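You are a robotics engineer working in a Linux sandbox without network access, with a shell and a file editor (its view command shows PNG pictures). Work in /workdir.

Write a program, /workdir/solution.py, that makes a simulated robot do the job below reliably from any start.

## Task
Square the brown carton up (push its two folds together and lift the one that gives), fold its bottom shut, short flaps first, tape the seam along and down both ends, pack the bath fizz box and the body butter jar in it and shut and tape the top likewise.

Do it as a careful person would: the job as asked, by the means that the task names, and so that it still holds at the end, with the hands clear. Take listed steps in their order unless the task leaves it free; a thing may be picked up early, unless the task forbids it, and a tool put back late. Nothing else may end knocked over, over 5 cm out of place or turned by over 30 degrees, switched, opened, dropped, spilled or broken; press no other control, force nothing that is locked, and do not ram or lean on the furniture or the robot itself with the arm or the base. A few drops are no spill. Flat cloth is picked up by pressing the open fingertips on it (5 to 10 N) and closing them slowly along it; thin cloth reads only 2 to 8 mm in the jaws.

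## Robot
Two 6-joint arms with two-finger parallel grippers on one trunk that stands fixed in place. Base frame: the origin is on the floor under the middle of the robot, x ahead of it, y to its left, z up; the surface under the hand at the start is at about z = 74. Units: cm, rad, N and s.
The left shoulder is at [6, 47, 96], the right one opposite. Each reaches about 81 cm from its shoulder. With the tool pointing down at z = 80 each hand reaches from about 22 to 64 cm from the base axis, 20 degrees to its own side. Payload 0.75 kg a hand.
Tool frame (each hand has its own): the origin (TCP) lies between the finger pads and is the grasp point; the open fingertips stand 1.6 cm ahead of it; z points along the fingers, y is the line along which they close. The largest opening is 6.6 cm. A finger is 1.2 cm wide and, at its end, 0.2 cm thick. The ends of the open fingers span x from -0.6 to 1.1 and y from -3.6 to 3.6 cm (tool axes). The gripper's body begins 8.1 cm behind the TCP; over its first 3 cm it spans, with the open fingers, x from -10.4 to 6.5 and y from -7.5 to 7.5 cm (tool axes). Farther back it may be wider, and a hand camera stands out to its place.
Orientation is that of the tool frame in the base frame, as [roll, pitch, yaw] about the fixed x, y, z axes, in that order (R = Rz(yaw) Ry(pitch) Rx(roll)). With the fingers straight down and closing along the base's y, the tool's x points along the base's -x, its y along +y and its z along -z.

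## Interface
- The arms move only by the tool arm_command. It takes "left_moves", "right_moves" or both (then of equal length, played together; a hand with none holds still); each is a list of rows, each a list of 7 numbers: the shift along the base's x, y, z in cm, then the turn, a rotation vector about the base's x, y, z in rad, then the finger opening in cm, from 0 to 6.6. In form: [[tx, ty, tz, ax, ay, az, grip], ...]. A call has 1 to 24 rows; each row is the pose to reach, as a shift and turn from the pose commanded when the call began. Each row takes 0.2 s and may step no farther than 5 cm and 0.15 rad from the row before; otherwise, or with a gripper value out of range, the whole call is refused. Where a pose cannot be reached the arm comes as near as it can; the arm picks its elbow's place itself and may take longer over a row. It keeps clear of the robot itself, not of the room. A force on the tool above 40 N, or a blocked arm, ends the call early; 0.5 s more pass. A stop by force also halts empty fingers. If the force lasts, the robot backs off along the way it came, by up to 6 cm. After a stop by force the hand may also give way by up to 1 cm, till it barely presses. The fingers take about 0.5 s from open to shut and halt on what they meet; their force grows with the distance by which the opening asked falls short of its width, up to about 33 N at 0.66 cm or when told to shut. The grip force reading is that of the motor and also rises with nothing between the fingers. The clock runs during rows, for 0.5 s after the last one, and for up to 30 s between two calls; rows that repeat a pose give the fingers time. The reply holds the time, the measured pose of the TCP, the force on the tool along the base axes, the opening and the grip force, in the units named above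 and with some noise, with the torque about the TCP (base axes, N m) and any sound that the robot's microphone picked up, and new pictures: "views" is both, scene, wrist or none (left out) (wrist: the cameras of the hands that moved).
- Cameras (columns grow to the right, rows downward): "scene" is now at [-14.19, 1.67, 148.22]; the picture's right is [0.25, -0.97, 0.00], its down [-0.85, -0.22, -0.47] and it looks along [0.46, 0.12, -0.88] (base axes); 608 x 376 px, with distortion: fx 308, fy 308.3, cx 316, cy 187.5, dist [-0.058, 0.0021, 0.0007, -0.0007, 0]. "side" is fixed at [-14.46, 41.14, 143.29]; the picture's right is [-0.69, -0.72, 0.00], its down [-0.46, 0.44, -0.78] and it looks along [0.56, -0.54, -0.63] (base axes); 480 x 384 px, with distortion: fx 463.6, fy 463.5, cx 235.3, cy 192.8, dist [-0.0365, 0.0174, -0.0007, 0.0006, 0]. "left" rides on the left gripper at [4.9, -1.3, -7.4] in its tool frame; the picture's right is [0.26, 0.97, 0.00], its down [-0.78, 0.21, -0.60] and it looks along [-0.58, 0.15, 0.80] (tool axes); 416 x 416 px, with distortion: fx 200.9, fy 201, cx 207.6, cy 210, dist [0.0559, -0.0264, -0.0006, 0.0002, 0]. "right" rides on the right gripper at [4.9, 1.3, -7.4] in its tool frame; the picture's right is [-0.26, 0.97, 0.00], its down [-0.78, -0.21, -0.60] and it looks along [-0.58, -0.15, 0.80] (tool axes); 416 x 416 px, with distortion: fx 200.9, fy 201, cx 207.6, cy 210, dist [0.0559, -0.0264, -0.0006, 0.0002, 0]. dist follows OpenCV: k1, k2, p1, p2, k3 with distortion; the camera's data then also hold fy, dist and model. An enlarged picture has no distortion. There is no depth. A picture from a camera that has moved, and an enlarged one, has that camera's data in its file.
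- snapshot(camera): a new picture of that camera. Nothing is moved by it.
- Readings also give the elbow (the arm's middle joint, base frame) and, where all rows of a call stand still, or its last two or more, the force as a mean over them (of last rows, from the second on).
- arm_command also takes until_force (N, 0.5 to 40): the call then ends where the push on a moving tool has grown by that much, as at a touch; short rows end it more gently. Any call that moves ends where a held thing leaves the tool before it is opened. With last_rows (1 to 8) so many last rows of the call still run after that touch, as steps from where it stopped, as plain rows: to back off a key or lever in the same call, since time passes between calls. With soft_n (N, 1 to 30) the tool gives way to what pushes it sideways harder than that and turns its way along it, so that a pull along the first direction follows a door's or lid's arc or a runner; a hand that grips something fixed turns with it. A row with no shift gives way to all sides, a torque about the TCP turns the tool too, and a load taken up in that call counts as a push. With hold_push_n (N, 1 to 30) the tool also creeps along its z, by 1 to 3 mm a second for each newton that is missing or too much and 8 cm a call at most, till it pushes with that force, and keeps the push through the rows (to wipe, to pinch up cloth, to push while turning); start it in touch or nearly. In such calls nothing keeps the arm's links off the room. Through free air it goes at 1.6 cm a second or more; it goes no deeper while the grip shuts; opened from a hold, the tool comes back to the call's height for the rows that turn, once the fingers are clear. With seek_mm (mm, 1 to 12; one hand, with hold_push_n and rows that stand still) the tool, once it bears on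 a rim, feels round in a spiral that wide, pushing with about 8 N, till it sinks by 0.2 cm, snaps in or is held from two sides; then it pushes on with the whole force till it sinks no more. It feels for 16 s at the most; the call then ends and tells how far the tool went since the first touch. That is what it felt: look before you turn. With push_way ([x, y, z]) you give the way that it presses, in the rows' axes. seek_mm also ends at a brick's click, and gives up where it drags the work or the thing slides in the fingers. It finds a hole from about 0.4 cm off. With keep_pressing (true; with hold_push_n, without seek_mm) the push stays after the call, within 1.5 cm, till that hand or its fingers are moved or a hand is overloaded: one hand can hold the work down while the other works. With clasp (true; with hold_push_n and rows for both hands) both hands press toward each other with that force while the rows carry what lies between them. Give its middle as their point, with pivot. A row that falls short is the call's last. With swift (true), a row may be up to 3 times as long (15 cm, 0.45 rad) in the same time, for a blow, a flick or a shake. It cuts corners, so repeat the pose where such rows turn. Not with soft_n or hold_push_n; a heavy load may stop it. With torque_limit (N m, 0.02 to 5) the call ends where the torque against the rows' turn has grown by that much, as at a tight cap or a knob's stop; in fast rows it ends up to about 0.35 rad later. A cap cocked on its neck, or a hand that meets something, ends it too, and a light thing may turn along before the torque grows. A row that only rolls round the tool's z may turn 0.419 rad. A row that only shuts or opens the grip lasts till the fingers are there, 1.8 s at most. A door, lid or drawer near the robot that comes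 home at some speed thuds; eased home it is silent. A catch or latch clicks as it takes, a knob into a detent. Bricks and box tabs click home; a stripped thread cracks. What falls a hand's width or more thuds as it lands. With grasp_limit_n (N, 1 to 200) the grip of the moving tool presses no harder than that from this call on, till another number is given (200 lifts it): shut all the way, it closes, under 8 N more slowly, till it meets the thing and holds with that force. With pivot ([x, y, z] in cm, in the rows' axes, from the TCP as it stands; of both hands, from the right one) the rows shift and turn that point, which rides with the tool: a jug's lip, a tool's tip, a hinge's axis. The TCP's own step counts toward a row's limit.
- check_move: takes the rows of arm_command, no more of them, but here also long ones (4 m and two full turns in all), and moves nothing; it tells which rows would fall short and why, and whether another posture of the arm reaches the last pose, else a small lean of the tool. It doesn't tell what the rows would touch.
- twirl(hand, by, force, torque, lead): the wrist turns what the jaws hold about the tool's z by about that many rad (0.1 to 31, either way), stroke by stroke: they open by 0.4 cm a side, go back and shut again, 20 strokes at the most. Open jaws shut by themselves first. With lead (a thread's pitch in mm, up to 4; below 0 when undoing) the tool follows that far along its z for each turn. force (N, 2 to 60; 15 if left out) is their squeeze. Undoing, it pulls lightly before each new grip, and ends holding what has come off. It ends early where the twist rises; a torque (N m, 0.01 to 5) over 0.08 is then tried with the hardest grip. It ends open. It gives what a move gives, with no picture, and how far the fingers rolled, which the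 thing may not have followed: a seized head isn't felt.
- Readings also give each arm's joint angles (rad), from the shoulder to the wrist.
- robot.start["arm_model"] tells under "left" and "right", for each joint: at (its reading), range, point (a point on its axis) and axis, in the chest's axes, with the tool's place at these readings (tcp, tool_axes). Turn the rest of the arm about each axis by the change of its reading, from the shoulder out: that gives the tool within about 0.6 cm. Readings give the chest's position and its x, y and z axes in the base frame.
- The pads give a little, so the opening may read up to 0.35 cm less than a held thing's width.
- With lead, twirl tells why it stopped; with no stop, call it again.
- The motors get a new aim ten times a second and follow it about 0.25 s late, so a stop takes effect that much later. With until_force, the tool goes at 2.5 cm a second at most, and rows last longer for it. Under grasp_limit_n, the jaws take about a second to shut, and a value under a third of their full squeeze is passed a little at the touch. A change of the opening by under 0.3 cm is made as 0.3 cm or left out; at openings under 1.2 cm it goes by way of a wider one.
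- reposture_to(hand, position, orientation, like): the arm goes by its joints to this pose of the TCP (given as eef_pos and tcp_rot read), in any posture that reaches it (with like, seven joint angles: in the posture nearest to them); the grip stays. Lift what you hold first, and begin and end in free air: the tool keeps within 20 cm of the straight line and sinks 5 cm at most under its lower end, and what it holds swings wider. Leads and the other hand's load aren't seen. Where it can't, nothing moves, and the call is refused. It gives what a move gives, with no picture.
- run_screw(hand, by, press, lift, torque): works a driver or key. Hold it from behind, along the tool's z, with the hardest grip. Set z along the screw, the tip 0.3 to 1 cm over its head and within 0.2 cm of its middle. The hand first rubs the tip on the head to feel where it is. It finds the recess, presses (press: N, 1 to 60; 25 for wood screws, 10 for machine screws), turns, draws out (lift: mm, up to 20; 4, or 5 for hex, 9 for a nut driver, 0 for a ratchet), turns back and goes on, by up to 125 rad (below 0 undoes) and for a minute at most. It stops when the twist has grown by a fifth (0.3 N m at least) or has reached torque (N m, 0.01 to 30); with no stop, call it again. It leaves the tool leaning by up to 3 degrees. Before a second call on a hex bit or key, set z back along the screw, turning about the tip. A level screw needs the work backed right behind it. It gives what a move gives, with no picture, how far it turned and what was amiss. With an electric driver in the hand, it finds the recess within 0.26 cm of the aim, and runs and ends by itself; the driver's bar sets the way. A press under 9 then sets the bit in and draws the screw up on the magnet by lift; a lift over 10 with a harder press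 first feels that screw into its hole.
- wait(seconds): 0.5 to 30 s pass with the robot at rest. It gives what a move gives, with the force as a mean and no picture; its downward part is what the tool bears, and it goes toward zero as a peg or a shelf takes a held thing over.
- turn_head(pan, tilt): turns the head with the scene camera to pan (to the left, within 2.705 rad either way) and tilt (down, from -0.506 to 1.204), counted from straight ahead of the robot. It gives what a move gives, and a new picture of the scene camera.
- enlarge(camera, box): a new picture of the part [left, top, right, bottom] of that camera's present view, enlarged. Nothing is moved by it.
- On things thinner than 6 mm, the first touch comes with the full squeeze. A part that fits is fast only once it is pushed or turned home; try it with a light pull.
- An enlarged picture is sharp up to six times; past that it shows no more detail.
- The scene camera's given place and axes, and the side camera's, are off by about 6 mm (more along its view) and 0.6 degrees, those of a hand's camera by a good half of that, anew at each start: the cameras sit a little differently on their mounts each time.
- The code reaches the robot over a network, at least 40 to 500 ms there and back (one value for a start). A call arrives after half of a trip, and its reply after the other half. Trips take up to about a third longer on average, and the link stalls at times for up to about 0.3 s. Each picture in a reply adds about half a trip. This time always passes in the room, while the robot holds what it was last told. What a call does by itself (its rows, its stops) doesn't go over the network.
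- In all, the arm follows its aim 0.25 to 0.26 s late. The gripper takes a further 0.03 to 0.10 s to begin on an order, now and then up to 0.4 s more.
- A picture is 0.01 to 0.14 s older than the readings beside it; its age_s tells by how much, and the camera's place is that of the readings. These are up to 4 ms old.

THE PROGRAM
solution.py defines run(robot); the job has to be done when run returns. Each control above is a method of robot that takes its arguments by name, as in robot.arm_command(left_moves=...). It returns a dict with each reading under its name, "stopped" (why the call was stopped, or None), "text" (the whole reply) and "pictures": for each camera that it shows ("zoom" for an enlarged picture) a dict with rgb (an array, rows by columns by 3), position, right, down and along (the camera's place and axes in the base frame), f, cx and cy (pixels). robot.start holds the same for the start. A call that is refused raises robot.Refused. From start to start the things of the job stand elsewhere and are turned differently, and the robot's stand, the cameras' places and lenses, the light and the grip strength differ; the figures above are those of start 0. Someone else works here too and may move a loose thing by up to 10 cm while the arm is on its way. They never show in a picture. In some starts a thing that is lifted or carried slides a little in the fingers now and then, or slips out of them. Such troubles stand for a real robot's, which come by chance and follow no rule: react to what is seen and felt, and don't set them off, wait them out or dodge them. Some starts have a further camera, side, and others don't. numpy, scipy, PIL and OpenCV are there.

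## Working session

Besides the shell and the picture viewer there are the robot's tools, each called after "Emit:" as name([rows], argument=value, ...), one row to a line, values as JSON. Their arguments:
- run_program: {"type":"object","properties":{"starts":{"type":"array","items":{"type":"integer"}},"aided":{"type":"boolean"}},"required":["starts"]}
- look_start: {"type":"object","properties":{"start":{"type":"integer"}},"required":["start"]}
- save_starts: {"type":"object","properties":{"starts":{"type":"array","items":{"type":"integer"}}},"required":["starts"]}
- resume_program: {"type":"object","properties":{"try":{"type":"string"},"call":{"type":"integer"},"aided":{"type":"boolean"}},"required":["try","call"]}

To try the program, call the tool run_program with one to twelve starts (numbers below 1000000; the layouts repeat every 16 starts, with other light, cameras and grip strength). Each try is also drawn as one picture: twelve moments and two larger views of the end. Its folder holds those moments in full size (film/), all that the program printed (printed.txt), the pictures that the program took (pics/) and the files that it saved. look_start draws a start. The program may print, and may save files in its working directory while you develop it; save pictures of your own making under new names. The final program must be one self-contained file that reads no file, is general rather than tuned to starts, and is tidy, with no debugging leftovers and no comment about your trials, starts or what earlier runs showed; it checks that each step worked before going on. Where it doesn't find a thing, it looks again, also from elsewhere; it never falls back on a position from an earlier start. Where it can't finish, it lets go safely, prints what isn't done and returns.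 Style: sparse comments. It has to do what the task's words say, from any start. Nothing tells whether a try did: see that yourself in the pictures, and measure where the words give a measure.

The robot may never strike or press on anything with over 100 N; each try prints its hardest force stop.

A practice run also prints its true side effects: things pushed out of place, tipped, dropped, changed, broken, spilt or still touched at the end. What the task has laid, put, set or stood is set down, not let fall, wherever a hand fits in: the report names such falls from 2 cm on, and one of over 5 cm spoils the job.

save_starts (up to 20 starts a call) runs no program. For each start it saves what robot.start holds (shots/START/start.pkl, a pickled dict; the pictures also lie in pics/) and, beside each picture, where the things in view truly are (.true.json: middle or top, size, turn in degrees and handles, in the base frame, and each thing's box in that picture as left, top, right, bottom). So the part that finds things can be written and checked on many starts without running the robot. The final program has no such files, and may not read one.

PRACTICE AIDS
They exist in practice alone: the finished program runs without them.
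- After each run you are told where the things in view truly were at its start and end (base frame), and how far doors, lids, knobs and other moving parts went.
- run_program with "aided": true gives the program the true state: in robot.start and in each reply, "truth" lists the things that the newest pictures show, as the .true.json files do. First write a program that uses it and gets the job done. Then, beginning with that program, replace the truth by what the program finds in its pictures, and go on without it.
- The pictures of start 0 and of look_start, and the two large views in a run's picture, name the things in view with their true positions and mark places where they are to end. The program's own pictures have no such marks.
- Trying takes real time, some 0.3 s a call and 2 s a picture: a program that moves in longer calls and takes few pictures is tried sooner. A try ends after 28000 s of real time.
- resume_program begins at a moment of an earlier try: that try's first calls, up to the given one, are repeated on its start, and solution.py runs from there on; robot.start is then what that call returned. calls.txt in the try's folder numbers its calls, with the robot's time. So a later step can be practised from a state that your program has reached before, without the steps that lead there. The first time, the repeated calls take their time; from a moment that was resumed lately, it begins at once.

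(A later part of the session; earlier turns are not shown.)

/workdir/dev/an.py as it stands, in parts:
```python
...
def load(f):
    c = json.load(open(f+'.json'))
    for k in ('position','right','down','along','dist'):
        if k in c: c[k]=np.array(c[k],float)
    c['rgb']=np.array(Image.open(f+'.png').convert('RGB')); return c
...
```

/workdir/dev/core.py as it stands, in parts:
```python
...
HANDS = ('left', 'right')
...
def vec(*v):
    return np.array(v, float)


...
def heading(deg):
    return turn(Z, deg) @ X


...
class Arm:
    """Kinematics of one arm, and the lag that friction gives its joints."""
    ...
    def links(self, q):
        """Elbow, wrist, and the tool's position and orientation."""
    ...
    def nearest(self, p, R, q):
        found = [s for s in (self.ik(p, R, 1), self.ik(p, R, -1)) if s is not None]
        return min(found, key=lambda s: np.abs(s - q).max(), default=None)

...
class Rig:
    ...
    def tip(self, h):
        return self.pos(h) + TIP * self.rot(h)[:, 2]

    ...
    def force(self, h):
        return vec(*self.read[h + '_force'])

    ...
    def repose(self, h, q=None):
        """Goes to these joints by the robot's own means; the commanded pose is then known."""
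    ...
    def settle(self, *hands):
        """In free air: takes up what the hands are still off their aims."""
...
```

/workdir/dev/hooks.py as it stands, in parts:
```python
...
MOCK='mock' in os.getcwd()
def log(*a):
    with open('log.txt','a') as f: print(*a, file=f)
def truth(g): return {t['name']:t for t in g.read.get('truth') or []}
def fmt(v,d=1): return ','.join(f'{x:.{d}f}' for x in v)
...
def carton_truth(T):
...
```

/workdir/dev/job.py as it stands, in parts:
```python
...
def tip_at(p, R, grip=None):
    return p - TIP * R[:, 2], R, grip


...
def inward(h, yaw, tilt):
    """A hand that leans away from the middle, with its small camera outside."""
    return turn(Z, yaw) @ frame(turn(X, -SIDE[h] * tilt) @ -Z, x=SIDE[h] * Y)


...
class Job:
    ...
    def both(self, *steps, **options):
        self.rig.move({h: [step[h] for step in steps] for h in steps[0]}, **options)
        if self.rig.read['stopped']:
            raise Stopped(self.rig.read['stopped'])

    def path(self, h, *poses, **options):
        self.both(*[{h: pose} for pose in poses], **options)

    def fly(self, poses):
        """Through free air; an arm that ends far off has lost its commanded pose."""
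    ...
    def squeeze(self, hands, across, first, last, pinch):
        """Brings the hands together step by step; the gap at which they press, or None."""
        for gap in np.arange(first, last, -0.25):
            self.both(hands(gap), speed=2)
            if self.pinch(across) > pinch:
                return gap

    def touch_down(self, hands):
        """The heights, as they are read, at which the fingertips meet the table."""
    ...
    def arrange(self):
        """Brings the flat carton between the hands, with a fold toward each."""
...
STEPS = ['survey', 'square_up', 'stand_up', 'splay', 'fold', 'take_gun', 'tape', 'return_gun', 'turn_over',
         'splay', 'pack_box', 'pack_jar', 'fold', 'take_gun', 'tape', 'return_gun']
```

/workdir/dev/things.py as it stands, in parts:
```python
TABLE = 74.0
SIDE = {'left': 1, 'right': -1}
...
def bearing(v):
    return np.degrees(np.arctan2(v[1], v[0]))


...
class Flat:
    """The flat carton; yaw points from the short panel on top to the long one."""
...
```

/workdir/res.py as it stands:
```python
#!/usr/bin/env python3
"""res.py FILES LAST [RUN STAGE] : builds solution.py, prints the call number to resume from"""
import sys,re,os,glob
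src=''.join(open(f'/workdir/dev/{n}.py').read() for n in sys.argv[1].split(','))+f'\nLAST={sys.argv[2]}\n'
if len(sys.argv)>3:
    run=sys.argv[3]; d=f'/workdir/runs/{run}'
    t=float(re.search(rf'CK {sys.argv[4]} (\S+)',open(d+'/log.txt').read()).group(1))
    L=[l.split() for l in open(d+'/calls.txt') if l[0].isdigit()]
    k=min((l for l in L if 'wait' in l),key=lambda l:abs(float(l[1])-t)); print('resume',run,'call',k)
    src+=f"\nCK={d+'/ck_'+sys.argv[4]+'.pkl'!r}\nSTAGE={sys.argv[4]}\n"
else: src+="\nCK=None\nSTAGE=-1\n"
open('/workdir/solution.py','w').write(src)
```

```bash
cd /workdir && cat > lg.sh <<'EOF'
#!/bin/bash
# lg.sh RUN PATTERN [head N]
grep -E "$2" runs/$1/log.txt | sed -E 's/e1z=[-0-9.]* //; s/ t=[0-9]+//; s/-0\.0/0/g; s/^([a-z]{4})[a-z_]*:/\1:/; s/the force on the tool passed.*//' | cut -c1-${4:-170} | head -${3:-40}
EOF
chmod +x lg.sh; echo 7; ./lg.sh 050_start7 "lift_fold:(1[89]|2[0-9])|squeeze" 32; echo 6;  ./lg.sh 050_start6 "bend_sq" 20
```

```text
7
sque:3 c=34.5,-8.9,74.6 y0 th=2 | l 34.5,9.0,74.1 e=0.0,-0.2,0.1 F=-8,10,4 | r 34.8,-27.3,74.6 e=0.1,0.0,-0.1 F=-8,-5,5 
sque:3 c=34.6,-8.9,74.7 y0 th=2 | l 34.5,9.0,74.1 e=0.0,0.0,0 F=-8,12,5 | r 34.8,-27.2,74.6 e=0.1,-0.2,-0.1 F=-8,-8,6 
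sque:3 c=34.5,-8.9,74.7 y-0 th=2 | l 34.7,8.9,74.1 e=0.2,0.2,0 F=-8,16,8 | r 34.8,-27.2,74.4 e=0.2,-0.4,-0.3 F=-7,-11,5 
sque:3 c=34.6,-8.9,74.7 y-0 th=2 | l 34.7,8.9,74.1 e=0.2,0.4,0 F=-10,18,8 | r 34.9,-27.2,74.4 e=0.2,-0.6,-0.3 F=-8,-15,9 
sque:3 c=34.7,-9.0,74.7 y-0 th=2 | l 34.8,8.8,74.0 e=0.3,0.6,0 F=-13,25,14 | r 34.9,-27.2,74.4 e=0.3,-0.9,-0.3 F=-9,-21,9 
lift:21 c=34.8,-8.9,77.2 y-0 th=2 | l 35.0,8.7,74.1 e=0.5,0.9,0 F=-12,27,14 | r 34.9,-26.9,79.3 e=0.3,-1.0,-0.4 F=-2,-17,-7 
lift:25 c=34.7,-9.0,74.8 y-1 th=2 | l 35.0,8.8,74.1 e=0.5,0.6,0.0 F=7,1,-3 | r 34.8,-27.3,74.6 e=0.1,-0.9,-0.4 F=3,-9,4 
lift:26 c=34.4,-8.8,74.6 y-1 th=2 | l 34.6,10.9,86.3 e=0.2,0,0.3 F=-1,-0,-7 | r 34.6,-29.0,86.0 e=0,0.1,0 F=-1,0,-8 
lift:27 c=34.4,-8.8,74.6 y-1 th=2 | l 28.1,20.1,106.1 e=0.1,0.1,0.7 F=2,-0,-5 | r 27.8,-28.3,105.6 e=-0.2,0.2,0.1 F=1,-0,-8 
sque:3 c=34.4,-8.8,74.6 y-1 th=2 | l 34.7,9.4,74.0 e=0.1,0,0 F=-7,11,6 | r 34.4,-27.3,74.4 e=0.3,-0.2,-0.1 F=-11,-14,15 
sque:3 c=34.4,-8.5,74.7 y-1 th=2 | l 34.7,9.3,74.1 e=0.1,0.1,0.0 F=-8,13,6 | r 34.4,-26.8,74.4 e=0.3,0,-0.1 F=-10,-10,9 
sque:3 c=34.5,-8.5,74.7 y-1 th=2 | l 34.8,9.3,74.1 e=0.2,0.4,0 F=-10,18,10 | r 34.5,-26.8,74.4 e=0.3,-0.3,-0.1 F=-10,-15,12 
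sque:3 c=34.5,-8.5,74.7 y-1 th=2 | l 34.8,9.3,74.1 e=0.2,0.6,0.0 F=-11,22,12 | r 34.5,-26.8,74.4 e=0.4,-0.5,-0.1 F=-12,-20,16 
sque:3 c=34.5,-8.5,74.7 y-1 th=2 | l 34.9,9.3,74.1 e=0.3,0.8,0 F=-12,28,16 | r 34.5,-26.8,74.3 e=0.4,-0.8,-0.2 F=-12,-23,18 
lift:21 c=34.7,-8.5,77.0 y-1 th=2 | l 35.2,9.1,74.0 e=0.5,1.0,0 F=-11,28,16 | r 34.5,-26.6,78.9 e=0.3,-0.9,-0.5 F=-2,-19,-7 
lift:25 c=34.6,-8.6,74.7 y-2 th=2 | l 35.2,9.1,74.1 e=0.6,0.7,0.0 F=4,6,0 | r 34.3,-26.9,74.4 e=0.2,-0.8,-0.4 F=2,-13,6 
lift:26 c=34.2,-8.5,74.6 y-1 th=2 | l 34.8,11.0,86.2 e=0.1,-0.2,0.2 F=-0,-0,-7 | r 34.3,-28.6,85.9 e=0.2,0.3,-0.1 F=-1,-1,-9 
lift:27 c=34.2,-8.5,74.6 y-1 th=2 | l 27.9,19.8,105.9 e=-0.1,-0.2,0.5 F=1,1,-7 | r 28.0,-28.2,105.7 e=0,0.2,0.2 F=1,0,-7 
sque:3 c=34.2,-8.3,74.7 y-1 th=2 | l 34.6,9.5,74.1 e=-0.1,-0.2,0.0 F=-7,9,3 | r 33.8,-26.7,74.7 e=0.0,0.1,-0.1 F=-8,-6,5 
sque:3 c=34.2,-8.3,74.7 y-2 th=2 | l 34.6,9.5,74.1 e=0,0.0,0 F=-8,12,7 | r 33.9,-26.7,74.5 e=0.1,-0.2,-0.3 F=-7,-10,5 
sque:3 c=34.2,-8.3,74.7 y-2 th=2 | l 34.8,9.5,74.1 e=0.2,0.2,0.0 F=-10,18,10 | r 33.9,-26.7,74.5 e=0.2,-0.5,-0.3 F=-8,-14,6 
sque:3 c=34.3,-8.4,74.7 y-2 th=2 | l 34.8,9.4,74.1 e=0.2,0.4,0.0 F=-10,21,11 | r 33.9,-26.7,74.4 e=0.1,-0.7,-0.4 F=-8,-17,5 
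sque:3 c=34.3,-8.4,74.7 y-2 th=2 | l 34.9,9.4,74.1 e=0.3,0.6,0 F=-10,25,13 | r 33.9,-26.7,74.4 e=0.2,-0.9,-0.4 F=-10,-20,8 
lift:21 c=34.4,-8.4,77.2 y-3 th=2 | l 35.1,9.2,74.1 e=0.5,0.8,0.0 F=-12,28,16 | r 33.9,-26.4,79.3 e=0.1,-1.1,-0.5 F=-3,-18,-7 
lift:25 c=34.3,-8.5,74.8 y-3 th=2 | l 35.2,9.3,74.1 e=0.6,0.5,0.0 F=4,5,2 | r 33.7,-26.7,74.6 e=0,-1.0,-0.5 F=2,-13,6 
lift:26 c=34.0,-8.3,74.6 y-3 th=2 | l 34.7,11.3,86.3 e=0.1,-0.2,0.3 F=-0,0,-7 | r 33.7,-28.5,86.0 e=0.0,0.0,0 F=-1,0,-7 
lift:27 c=34.0,-8.3,74.6 y-3 th=2 | l 28.0,19.9,105.9 e=-0.1,-0.1,0.5 F=1,-0,-6 | r 27.9,-28.5,105.6 e=-0.1,0,0.1 F=0,-1,-8 
sque:3 c=34.2,-9.4,74.6 y0 th=2 | l 34.2,8.5,74.1 e=0.1,-0.1,0.0 F=-7,9,4 | r 34.4,-27.8,74.5 e=0.1,0.0,-0.1 F=-7,-4,5 
sque:3 c=34.2,-9.4,74.7 y0 th=2 | l 34.3,8.4,74.1 e=0.1,0.0,0.0 F=-7,13,8 | r 34.4,-27.7,74.4 e=0.1,-0.1,-0.2 F=-8,-8,5 
sque:3 c=34.2,-9.5,74.7 y0 th=2 | l 34.3,8.4,74.1 e=0.2,0.2,0.0 F=-9,17,10 | r 34.5,-27.7,74.4 e=0.2,-0.4,-0.2 F=-8,-12,5 
sque:3 c=34.3,-9.5,74.7 y0 th=2 | l 34.4,8.3,74.1 e=0.2,0.4,0.0 F=-11,20,12 | r 34.6,-27.8,74.4 e=0.3,-0.6,-0.3 F=-7,-19,10 
sque:3 c=34.3,-9.5,74.7 y0 th=2 | l 34.4,8.3,74.0 e=0.3,0.7,0.0 F=-13,27,16 | r 34.6,-27.7,74.4 e=0.4,-0.9,-0.3 F=-8,-20,10 
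6
bend:25 c=34.8,-22.0,78.3 y-7 th=7 | l 37.3,-3.5,75.7 e=0.7,0.7,-0.1 F=7,-3,-7 | r 33.8,-40.0,81.3 e=0.0,-0.3,0.1 F=-3,-7,-7 
bend:25 c=35.0,-21.5,79.9 y-7 th=7 | l 37.7,-3.0,77.6 e=0.7,1.1,-0.7 F=10,-6,-8 | r 33.8,-39.5,82.5 e=0.0,-0.5,0.1 F=-4,-8,-8 
bend:25 c=35.0,-19.1,82.1 y-8 th=44 | l 37.8,-1.7,80.8 e=0.5,0.4,0.2 F=13,-13,-6 | r 33.7,-35.9,83.7 e=-0.1,-0.1,0.2 F=-2,-4,-9 
bend:25 c=35.1,-16.5,84.0 y-9 th=59 | l 37.9,-0.1,83.7 e=0.5,0.2,0.4 F=12,-12,-4 | r 33.9,-32.3,84.7 e=0.1,-0.2,0.1 F=-2,-4,-6 
bend:25 c=34.9,-13.9,85.6 y-9 th=72 | l 37.7,1.5,86.3 e=0.2,0.4,0.5 F=11,-11,-3 | r 33.8,-28.6,85.3 e=-0.1,0,-0.1 F=-9,-6,2 
bend:25 c=34.9,-11.5,87.2 y-10 th=84 | l 37.6,2.6,88.8 e=0.3,0.3,0.6 F=10,-9,-4 | r 33.8,-25.0,86.1 e=-0.1,-0.1,0 F=-9,-7,1 
bend:25 c=34.8,-8.9,88.7 y-11 th=96 | l 37.4,3.7,91.2 e=0.2,0.3,0.8 F=10,-9,-2 | r 33.8,-21.1,86.7 e=-0.2,-0.1,-0.1 F=-8,-8,0 
bend:25 c=34.8,-6.8,89.9 y-11 th=106 | l 37.3,4.4,93.2 e=0.2,0.3,0.8 F=11,-9,-3 | r 34.0,-17.6,87.1 e=0,0.1,-0.2 F=-10,-7,-1 
bend:25 c=34.8,-6.9,90.8 y-12 th=114 | l 37.2,3.2,94.8 e=0.1,0.2,1.0 F=1,2,-6 | r 34.0,-16.6,87.5 e=-0.1,0,-0.1 F=-7,-7,0 
bend:25 c=34.7,-6.9,91.5 y-13 th=118 | l 37.2,2.6,96.0 e=0.2,0.2,0.9 F=0,1,-7 | r 34.0,-15.9,87.7 e=-0.1,0,-0.1 F=-8,-8,1 
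bend:25 c=34.7,-7.0,92.1 y-13 th=121 pitch=-2 | l 37.1,1.9,97.1 e=0.1,0.1,1.0 F=-0,1,-6 | r 34.0,-15.3,87.8 e=-0.2,0,-0.1 F=-6,-8,1 
bend:25 c=34.7,-7.0,92.8 y-13 th=122 pitch=-2 | l 37.1,1.4,98.4 e=0.1,0.2,1.2 F=-5,7,-5 | r 34.0,-14.9,87.9 e=-0.2,-0.2,-0.3 F=2,0,5 
bend:30 c=36.4,-7.2,91.3 y-12 th=108 pitch=-19 | l 37.3,3.1,98.6 e=0.2,0.3,0.4 F=11,-11,0 | r 33.9,-16.4,86.0 e=-0.2,-0.1,-0.1 F=2,1,4 
bend:30 c=36.9,-6.9,90.2 y-12 th=96 pitch=-19 | l 37.1,3.9,98.9 e=0,0.4,0.2 F=6,-4,-3 | r 33.9,-17.0,83.5 e=-0.2,0,-0.1 F=2,2,3 
bend:30 c=37.5,-7.1,89.1 y-12 th=89 pitch=-19 | l 37.2,3.6,99.8 e=0.1,0.2,0.5 F=-1,2,-7 | r 33.8,-17.0,80.8 e=-0.3,-0.1,-0.1 F=2,2,4 
bend:30 c=34.7,-3.1,83.9 y-15 th=65 | l 37.2,2.9,100.3 e=0.1,0.1,0.4 F=-9,10,-4 | r 34.2,-16.3,78.6 e=0.1,-0.1,0.1 F=-2,-2,4 
bend:30 c=34.7,-3.0,83.8 y-15 th=65 | l 37.1,2.4,100.5 e=0.1,0.3,0.3 F=-10,12,-5 | r 34.1,-15.5,76.4 e=-0.1,0.1,0.0 F=-7,-5,6 
bend:30 c=35.5,-0.2,82.5 y-15 th=51 | l 36.9,1.6,100.4 e=0,0.3,0.2 F=-9,11,-3 | r 34.2,-14.6,75.0 e=0,0.1,0.1 F=-6,-4,8 
bend:32 c=35.5,-0.2,82.5 y-15 th=51 | l 37.3,7.6,100.7 e=0,0.3,0.5 F=10,-10,1 | r 33.7,-18.7,76.8 e=-0.2,0.0,0 F=7,5,-8 
bend:33 c=35.5,-0.2,82.5 y-15 th=51 | l 37.4,10.7,108.9 e=-0.1,0.4,0.7 F=0,-1,-7 | r 33.5,-21.8,98.9 e=-0.2,-0.1,0.0 F=-0,1,-8 
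```

```bash
cd /workdir && cat > dev/x1.py <<'EOF'

def probe(self):
    rig=self.rig
    def wall():
        T=truth(rig)
        return T['brown carton left wall']['now'] if 'brown carton left wall' in T else 180-T['brown carton back wall']['now']
    flat=self.arrange()
    for tl,tr,rise in TRIES:
      try:
        t=carton_truth(truth(rig)); flat=flat if MOCK else Flat(vec(*t.c[:2],TABLE),bearing(t.R[:,0]))
        yaw=flat.yaw+90; V=heading(yaw+90); tilt={'left':tl,'right':tr}
        def folds(y,height,up=0.0):
            return {h: tip_at(flat.mid+SIDE[h]*y*V+(height[h]+up*(h=='right'))*Z,inward(h,yaw,tilt[h]),0) for h in HANDS}
        high, low = dict.fromkeys(HANDS, 12), dict.fromkeys(HANDS, 1.75)
        if rig.tip('left')[2]>90: self.fly(folds(20.2, high))
        self.both(folds(20.2, low)); rig.settle(*HANDS)
        floor = self.touch_down(lambda height: folds(20.2, height))
        self.both(folds(19.8, {h: z + 0.4 for h, z in floor.items()}, 0.3), folds(19, floor, rise), speed=2)
        self.both(folds(18.25,floor,rise),speed=2); zz=[rig.tip(h)[2]-TABLE-floor[h] for h in HANDS]
        y = self.squeeze(lambda y: folds(y, floor, rise), V, 18.0, 16.5, 1.1)
        if y:
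            d0=np.linalg.norm(rig.tip('left')-rig.tip('right')); f=(rig.force('left')-rig.force('right'))@V/2
            self.both(folds(y, floor, rise + 1.8),speed=2)
            print(tl,tr,rise,'fl',fmt(floor.values(),2),'dz',fmt(zz,2),f'f={f:.0f} d={d0:.2f} TH',wall())
            self.both(folds(y+0.3, floor, rise+0.2), speed=3)
        else: print(tl,tr,rise,'fl',fmt(floor.values(),2),'dz',fmt(zz,2),'slid')
        self.both(folds(20.2, dict.fromkeys(HANDS, 0.9),0.3),folds(20.2,dict.fromkeys(HANDS, 5)), speed=8)
      except Stopped: print(tl,tr,rise,'stop'); self.both(folds(20.5,high)); [rig.repose(h) for h in HANDS]
TRIES=[(15,20,0.5),(15,20,0.35),(15,20,0.65),(20,20,0.5),(10,20,0.5),(5,20,0.5),(15,30,0.35),(15,10,0.7),(15,20,0.5)]
Job.probe=probe; STEPS=['survey','probe']
EOF
./res.py core,things,stub,job,hooks,x1 99; python3 dev/mock.py 7 | tail -3
```

```text
calls 221 clock 259
left qmin [ 0.26 -0.08  1.55 -0.01  0.45 -1.38] qmax [0.94 0.75 1.94 0.61 1.6  0.89]
right qmin [-0.39 -0.41  0.71 -2.86 -1.66 -0.39] qmax [ 0.97  0.69  2.35 -0.05  1.68  2.08]
```

Emit:
run_program(starts=[7,6,8], aided=true)

```text
start 7: the program ran to its end; ended at 227 s after 191 calls; force stops 0; side effects: none; picture: runs/051_start7/film.png
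truly, at the start (base frame, cm): brown carton middle [36.2, 8.2, 74.2], turned -105.0 degrees; bath fizz box middle [46.1, 31.9, 77.4], turned -83.0 degrees; brown carton inside top [32.6, 9.1, 81.8], turned -105.0 degrees; body butter jar middle [37.0, 31.3, 77.6], turned -86.0 degrees; brown carton back wall middle [32.4, -6.3, 75.1], turned to 178.0 degrees (shut 90.0, open 0.0); brown carton back top flap middle [40.3, -8.4, 75.1], turned to 0.0 degrees (shut 90.0, open 0.0); brown carton back bottom flap middle [24.5, -4.3, 75.1], turned to 0.0 degrees (shut 90.0, open 0.0); brown carton left wall middle [36.9, 11.1, 74.8], turned to 2.0 degrees (shut 90.0, open 0.0); brown carton front top flap middle [44.0, 6.1, 74.2], turned to 0.0 degrees (shut 90.0, open 0.0); brown carton left top flap middle [44.4, 9.1, 74.8], turned to 0.0 degrees (shut 90.0, open 0.0); brown carton front bottom flap middle [28.3, 10.2, 74.2], turned to 0.0 degrees (shut 90.0, open 0.0); brown carton left bottom flap middle [29.4, 13.0, 74.8], turned to 0.0 degrees (shut 90.0, open 0.0); order board middle [41.3, 31.6, 74.4], turned -86.0 degrees; carton leaflet middle [69.9, 0.7, 87.3], turned -85.0 degrees; red tape gun middle [41.0, -38.0, 76.9], turned 10.0 degrees
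truly, at the end (base frame, cm): brown carton middle [40.1, 0.6, 74.2], turned -96.0 degrees; bath fizz box middle [46.1, 31.9, 77.4], turned -83.0 degrees; brown carton inside top [36.4, 1.0, 81.8], turned -96.0 degrees; body butter jar middle [37.0, 31.3, 77.6], turned -86.0 degrees; brown carton left wall middle [40.4, 3.6, 74.8], turned to 2.0 degrees (shut 90.0, open 0.0); brown carton right wall middle [38.0, -17.3, 74.4], turned to 2.0 degrees (shut 90.0, open 0.0); red tape gun middle [41.3, -38.9, 76.9], turned 8.0 degrees; brown carton left top flap middle [48.1, 2.7, 74.8], turned to 0.0 degrees (shut 90.0, open 0.0); brown carton right top flap middle [45.7, -18.2, 74.4], turned to 0.0 degrees (shut 90.0, open 0.0); brown carton left bottom flap middle [32.7, 4.4, 74.8], turned to 0.0 degrees (shut 90.0, open 0.0); brown carton right bottom flap middle [30.4, -16.4, 74.4], turned to -0.0 degrees (shut 90.0, open 0.0); brown carton back wall middle [38.4, -14.3, 75.1], turned to 178.0 degrees (shut 90.0, open 0.0); brown carton back top flap middle [46.5, -15.2, 75.1], turned to 0.1 degrees (shut 90.0, open 0.0); brown carton back bottom flap middle [30.3, -13.4, 75.1], turned to 0.0 degrees (shut 90.0, open 0.0); brown carton front top flap middle [48.2, -0.3, 74.2], turned to 0.2 degrees (shut 90.0, open 0.0); brown carton front bottom flap middle [32.0, 1.5, 74.2], turned to 0.0 degrees (shut 90.0, open 0.0)
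truly, parts that move: brown carton back wall turns from 90 (shut) to 0 (open) degrees: 178 at the start, 171.1 to 178 on the way, 178 at the end; brown carton back top flap turns from 90 (shut) to 0 (open) degrees: 0 at the start, 0 to 0.1 on the way, 0.1 at the end; brown carton back bottom flap turns from 90 (shut) to 0 (open) degrees: 0 at the start, 0 to 0 on the way, 0 at the end; brown carton left wall turns from 90 (shut) to 0 (open) degrees: 2 at the start, 2 to 8.9 on the way, 2 at the end; brown carton front top flap turns from 90 (shut) to 0 (open) degrees: 0 at the start, 0 to 0.2 on the way, 0.2 at the end; brown carton left top flap turns from 90 (shut) to 0 (open) degrees: 0 at the start, 0 to 0 on the way, 0 at the end; brown carton front bottom flap turns from 90 (shut) to 0 (open) degrees: 0 at the start, 0 to 0 on the way, 0 at the end; brown carton left bottom flap turns from 90 (shut) to 0 (open) degrees: 0 at the start, 0 to 0 on the way, 0 at the end
15 20 0.5 fl 0.39,0.01 dz -0.01,0.49 f=21 d=36.08 TH 8.9
15 20 0.35 fl 0.62,0.02 dz -0.00,0.17 f=12 d=36.23 TH 2.5
15 20 0.65 fl 0.41,-0.02 dz 0.03,0.71 f=14 d=36.17 TH 2.2
20 20 0.5 fl 0.38,0.04 dz 0.02,0.47 f=17 d=36.16 TH 2.7
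10 20 0.5 fl 0.36,-0.08 dz 0.03,0.51 f=13 d=36.16 TH 2.0
5 20 0.5 fl 0.37,-0.12 dz 0.01,0.49 f=15 d=36.15 TH 2.0
15 30 0.35 fl 0.56,-0.03 dz 0.06,0.40 f=16 d=36.12 TH 4.8
15 10 0.7 fl 0.19,-0.01 dz 0.02,0.54 f=13 d=36.22 TH 2.0
15 20 0.5 fl 0.37,-0.02 dz 0.12,0.48 f=14 d=36.19 TH 3.6

start 6: the program ran to its end; ended at 169 s after 150 calls; force stops 3, the hardest at 68 N; side effects: none; picture: runs/051_start6/film.png
truly, at the start (base frame, cm): brown carton middle [36.5, -12.6, 74.2], turned -96.0 degrees; bath fizz box middle [35.8, 11.2, 77.4], turned -168.0 degrees; brown carton inside top [32.8, -12.2, 81.8], turned -96.0 degrees; body butter jar middle [34.3, 20.2, 77.6], turned -171.0 degrees; order board middle [35.0, 15.9, 74.4], turned -171.0 degrees; brown carton left bottom flap middle [29.1, -8.8, 74.8], turned to 0.0 degrees (shut 90.0, open 0.0); brown carton front bottom flap middle [28.4, -11.7, 74.2], turned to 0.0 degrees (shut 90.0, open 0.0); brown carton left wall middle [36.8, -9.6, 74.8], turned to 2.0 degrees (shut 90.0, open 0.0); brown carton back bottom flap middle [26.7, -26.6, 75.1], turned to 0.0 degrees (shut 90.0, open 0.0); brown carton back wall middle [34.8, -27.5, 75.1], turned to 178.0 degrees (shut 90.0, open 0.0); brown carton left top flap middle [44.5, -10.5, 74.8], turned to 0.0 degrees (shut 90.0, open 0.0); brown carton front top flap middle [44.6, -13.5, 74.2], turned to 0.0 degrees (shut 90.0, open 0.0); brown carton back top flap middle [42.9, -28.4, 75.1], turned to 0.0 degrees (shut 90.0, open 0.0); carton leaflet middle [69.9, -20.0, 87.3], turned -110.0 degrees
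truly, at the end (base frame, cm): brown carton middle [37.1, -16.0, 74.2], turned -104.0 degrees; bath fizz box middle [35.8, 11.2, 77.4], turned -168.0 degrees; brown carton inside top [33.5, -15.1, 81.8], turned -104.0 degrees; body butter jar middle [34.3, 20.2, 77.6], turned -171.0 degrees; brown carton left wall middle [37.8, -13.1, 74.8], turned to 2.0 degrees (shut 90.0, open 0.0); brown carton left bottom flap middle [30.3, -11.3, 74.8], turned to 0.0 degrees (shut 90.0, open 0.0); brown carton right wall middle [32.9, -33.5, 74.4], turned to 2.0 degrees (shut 90.0, open 0.0); brown carton left top flap middle [45.4, -14.9, 74.8], turned to 0.0 degrees (shut 90.0, open 0.0); brown carton right bottom flap middle [25.4, -31.7, 74.4], turned to -0.0 degrees (shut 90.0, open 0.0); brown carton back wall middle [33.6, -30.6, 75.1], turned to 178.0 degrees (shut 90.0, open 0.0); brown carton right top flap middle [40.4, -35.3, 74.4], turned to -0.0 degrees (shut 90.0, open 0.0); brown carton front bottom flap middle [29.2, -14.1, 74.2], turned to 0.0 degrees (shut 90.0, open 0.0); brown carton front top flap middle [45.0, -17.9, 74.2], turned to 0.0 degrees (shut 90.0, open 0.0); brown carton back bottom flap middle [25.7, -28.7, 75.1], turned to 0.0 degrees (shut 90.0, open 0.0); brown carton back top flap middle [41.5, -32.5, 75.1], turned to 0.0 degrees (shut 90.0, open 0.0); red tape gun middle [41.0, -58.0, 76.9], turned 10.0 degrees
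truly, parts that move: brown carton left bottom flap turns from 90 (shut) to 0 (open) degrees: 0 at the start, 0 to 0 on the way, 0 at the end; brown carton front bottom flap turns from 90 (shut) to 0 (open) degrees: 0 at the start, 0 to 0 on the way, 0 at the end; brown carton left wall turns from 90 (shut) to 0 (open) degrees: 2 at the start, 2 to 7.6 on the way, 2 at the end; brown carton back bottom flap turns from 90 (shut) to 0 (open) degrees: 0 at the start, 0 to 0 on the way, 0 at the end; brown carton back wall turns from 90 (shut) to 0 (open) degrees: 178 at the start, 172.4 to 178 on the way, 178 at the end; brown carton left top flap turns from 90 (shut) to 0 (open) degrees: 0 at the start, 0 to 0 on the way, 0 at the end; brown carton front top flap turns from 90 (shut) to 0 (open) degrees: 0 at the start, 0 to 0 on the way, 0 at the end; brown carton back top flap turns from 90 (shut) to 0 (open) degrees: 0 at the start, 0 to 0 on the way, 0 at the end
15 20 0.5 fl 0.64,0.24 dz 0.00,0.26 f=20 d=37.59 TH 7.6
15 20 0.35 fl 0.64,0.25 dz 0.01,0.19 f=19 d=37.59 TH 5.9
15 20 0.65 fl 0.68,0.24 dz -0.01,0.61 f=19 d=37.52 TH 2.0
20 20 0.5 fl 0.83,0.23 dz 0.02,0.47 f=20 d=37.44 TH 6.5
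10 20 0.5 fl 0.57,0.21 dz -0.01,0.43 f=21 d=37.53 TH 2.0
5 20 0.5 stop
15 30 0.35 fl 0.73,0.23 dz -0.01,0.21 f=18 d=37.51 TH 7.4
15 10 0.7 stop
15 20 0.5 stop

start 8: the program ran to its end; ended at 247 s after 206 calls; force stops 0; side effects: none; picture: runs/051_start8/film.png
truly, at the start (base frame, cm): brown carton middle [37.6, -7.7, 74.2], turned 17.0 degrees; bath fizz box middle [44.8, 20.8, 77.4], turned -92.0 degrees; brown carton inside top [38.6, -11.2, 81.8], turned 17.0 degrees; body butter jar middle [35.8, 21.6, 77.6], turned -95.0 degrees; order board middle [40.0, 21.3, 74.4], turned -95.0 degrees; brown carton back top flap middle [49.6, 4.4, 75.1], turned to 0.0 degrees (shut 90.0, open 0.0); brown carton left bottom flap middle [36.9, -15.9, 74.8], turned to 0.0 degrees (shut 90.0, open 0.0); brown carton front top flap middle [35.2, 0.1, 74.2], turned to 0.0 degrees (shut 90.0, open 0.0); brown carton left wall middle [34.7, -8.5, 74.8], turned to 2.0 degrees (shut 90.0, open 0.0); brown carton left top flap middle [32.5, -1.1, 74.8], turned to 0.0 degrees (shut 90.0, open 0.0); brown carton front bottom flap middle [39.9, -15.4, 74.2], turned to 0.0 degrees (shut 90.0, open 0.0); brown carton back wall middle [51.9, -3.3, 75.1], turned to 178.0 degrees (shut 90.0, open 0.0); brown carton back bottom flap middle [54.3, -11.1, 75.1], turned to 0.0 degrees (shut 90.0, open 0.0); red tape gun middle [41.0, -48.0, 76.9], turned 10.0 degrees
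truly, at the end (base frame, cm): brown carton middle [37.0, -12.3, 74.2], turned -75.0 degrees; bath fizz box middle [44.8, 20.8, 77.4], turned -92.0 degrees; brown carton inside top [33.4, -13.2, 81.8], turned -75.0 degrees; body butter jar middle [35.8, 21.6, 77.6], turned -95.0 degrees; red tape gun middle [41.3, -49.9, 76.9], turned 6.0 degrees; brown carton right wall middle [41.8, -29.6, 74.4], turned to 2.0 degrees (shut 90.0, open 0.0); brown carton left wall middle [36.2, -9.4, 74.8], turned to 2.0 degrees (shut 90.0, open 0.0); brown carton right top flap middle [49.2, -27.5, 74.4], turned to -0.0 degrees (shut 90.0, open 0.0); brown carton left top flap middle [43.6, -7.3, 74.8], turned to 0.2 degrees (shut 90.0, open 0.0); brown carton back wall middle [41.0, -26.7, 75.1], turned to 178.0 degrees (shut 90.0, open 0.0); brown carton right bottom flap middle [34.3, -31.7, 74.4], turned to -0.0 degrees (shut 90.0, open 0.0); brown carton left bottom flap middle [28.7, -11.4, 74.8], turned to 0.0 degrees (shut 90.0, open 0.0); brown carton back top flap middle [48.8, -24.5, 75.1], turned to 0.4 degrees (shut 90.0, open 0.0); brown carton back bottom flap middle [33.1, -28.9, 75.1], turned to 0.4 degrees (shut 90.0, open 0.0); brown carton front top flap middle [44.8, -10.1, 74.2], turned to 0.0 degrees (shut 90.0, open 0.0); brown carton front bottom flap middle [29.1, -14.4, 74.2], turned to 0.0 degrees (shut 90.0, open 0.0)
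truly, parts that move: brown carton back top flap turns from 90 (shut) to 0 (open) degrees: 0 at the start, 0 to 0.5 on the way, 0.4 at the end; brown carton left bottom flap turns from 90 (shut) to 0 (open) degrees: 0 at the start, 0 to 0 on the way, 0 at the end; brown carton front top flap turns from 90 (shut) to 0 (open) degrees: 0 at the start, 0 to 0 on the way, 0 at the end; brown carton left wall turns from 90 (shut) to 0 (open) degrees: 2 at the start, 2 to 8.4 on the way, 2 at the end; brown carton left top flap turns from 90 (shut) to 0 (open) degrees: 0 at the start, 0 to 0.4 on the way, 0.2 at the end; brown carton front bottom flap turns from 90 (shut) to 0 (open) degrees: 0 at the start, 0 to 0 on the way, 0 at the end; brown carton back wall turns from 90 (shut) to 0 (open) degrees: 178 at the start, 171.6 to 178 on the way, 178 at the end; brown carton back bottom flap turns from 90 (shut) to 0 (open) degrees: 0 at the start, 0 to 0.6 on the way, 0.4 at the end
15 20 0.5 fl 0.75,0.29 dz -0.01,0.43 f=19 d=35.87 TH 7.7
15 20 0.35 fl 0.71,0.29 dz 0.02,0.29 f=18 d=35.93 TH 8.4
15 20 0.65 fl 0.72,0.28 dz 0.10,0.39 f=18 d=35.83 TH 2.0
20 20 0.5 fl 0.88,0.26 dz 0.19,0.39 f=20 d=35.85 TH 7.1
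10 20 0.5 fl 0.51,0.27 dz 0.00,0.32 f=18 d=35.87 TH 2.0
5 20 0.5 fl 0.25,0.35 dz -0.00,0.41 f=19 d=35.93 TH 2.0
15 30 0.35 fl 1.25,0.65 dz 0.02,0.09 slid
15 10 0.7 fl 0.68,0.12 dz -0.02,0.84 f=17 d=36.01 TH 2.0
15 20 0.5 fl 0.65,0.51 dz 0.03,0.29 f=17 d=35.70 TH 2.0
```

```bash
cd /workdir && cat > dev/fric.py <<'EOF'
import sys,pickle,glob,json,numpy as np
sys.path.insert(0,'dev'); from core import *
np.set_printoptions(precision=1,suppress=True,linewidth=160)
st=pickle.load(open('shots/0/start.pkl','rb')); A={h:Arm(st,h) for h in HANDS}
def data(run):
    L=[json.loads(l) for l in open(run+'/truth.jsonl')]; out={h:[] for h in HANDS}
    for e0,e in zip(L,L[1:]):
        if e['r']['stopped'] or e['tag'].startswith(('drag:1','sque','touch','bend_square:25','bend_square:30')) or 'sent' not in e: continue
        for h in HANDS:
            a=A[h]; q0,q=(np.array(x['r'][h+'_joint angles'])[a.used] for x in(e0,e))
            if np.abs(q-q0).max()<0.02 or e['r'][h+'_eef_pos'][2]<77.3: continue
            s=a.nearest(*map(np.array,e['sent'][h]),q)
            if s is None or np.abs(q-s).max()>0.09: continue
            el,w,p,R=a.links(q); out[h].append(np.r_[(q-s)*1e3,q-q0,np.hypot(*(w-a.shoulder)[:2]),np.hypot(*(p-a.shoulder)[:2]),np.hypot(*(p-el)[:2])])
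    return {h:np.array(v) for h,v in out.items()}
if __name__=='__main__':
  for run in sys.argv[1:]:
    for h,D in data(run).items():
        line=f'{run[-11:]} {h[0]} '
        for j in range(6):
            for sg in(1,-1):
                m=D[:,6+j]*sg>0.04
                line+=(f'{np.median(D[m,j]):.0f}' if m.any() else '?')+('/' if sg>0 else '  ')
        m=D[:,7]<-0.04; line+=' up:'+' '.join(f'{r:.0f}:{v:.0f}' for r,v in sorted({(round(r),round(v)) for r,v in zip(D[m,12],D[m,1])})[::2])
        print(line[:210])
EOF
python3 dev/fric.py runs/050_start* runs/051_start* runs/049*
```

```text
/050_start0 l -5/2  2/37  -3/15  -8/2  -5/8  -6/7   up:34:23 34:31 35:33 37:33 40:37 43:47 44:45
/050_start0 r -4/1  -0/33  -1/12  -7/0  -3/5  -8/-0   up:21:34 24:23 25:22 31:29 31:36 32:38 34:38
/050_start6 l -4/4  0/34  1/23  -2/4  -4/4  -6/0   up:34:27 34:32 40:34 51:46
/050_start6 r -5/3  -2/26  -3/18  -6/-0  -2/9  -7/3   up:24:19 25:25 27:26 28:26 28:34 29:39
/050_start7 l -4/3  2/32  -1/16  -4/4  -5/5  -9/5   up:34:30 35:32 40:38 41:42
/050_start7 r -3/3  2/34  -5/18  -7/1  -7/6  -4/3   up:24:23 25:23 30:30 30:36 31:40 32:40
/050_start8 l -3/2  4/38  2/15  -6/2  -6/6  -7/7   up:34:31 34:33 34:36 38:38 45:50 46:48
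/050_start8 r -2/3  -1/30  -3/17  -5/1  -5/9  -6/3   up:24:22 25:24 25:29 28:27 28:31 30:30 31:32 31:35 32:38
/051_start6 l -3/2  6/51  11/26  -1/2  -7/4  -1/3   up:34:30 53:52 54:51 57:40 57:52
/051_start6 r 0/2  -2/28  -5/15  -8/-5  -9/9  1/8   up:23:15 24:24 24:27 25:29 26:23 26:30 27:30 29:30
/051_start7 l -6/5  3/45  14/16  -6/4  -4/4  -6/7   up:35:37 44:44 45:47 46:44 47:48
/051_start7 r -3/3  0/37  -4/11  -8/-6  -7/3  0/3   up:25:24 31:35 33:33 33:41 34:37 35:36 35:40 35:42
/051_start8 l -3/2  5/50  11/16  -4/4  -4/6  -7/6   up:35:38 46:47 47:48 48:51 50:50
/051_start8 r -5/0  -3/37  -3/20  -7/-1  -4/8  -5/4   up:26:25 30:38 32:37 33:37 34:37 37:37 38:38 39:35 39:38
049_start12 l -20/1  6/54  -9/13  -5/5  -2/7  3/7   up:35:29 44:41 48:54
049_start12 r -4/6  -1/49  -7/22  -9/2  -9/7  -4/9   up:26:35 29:48 29:59 30:38 30:43 30:45 30:51 31:47 32:50 38:44
```

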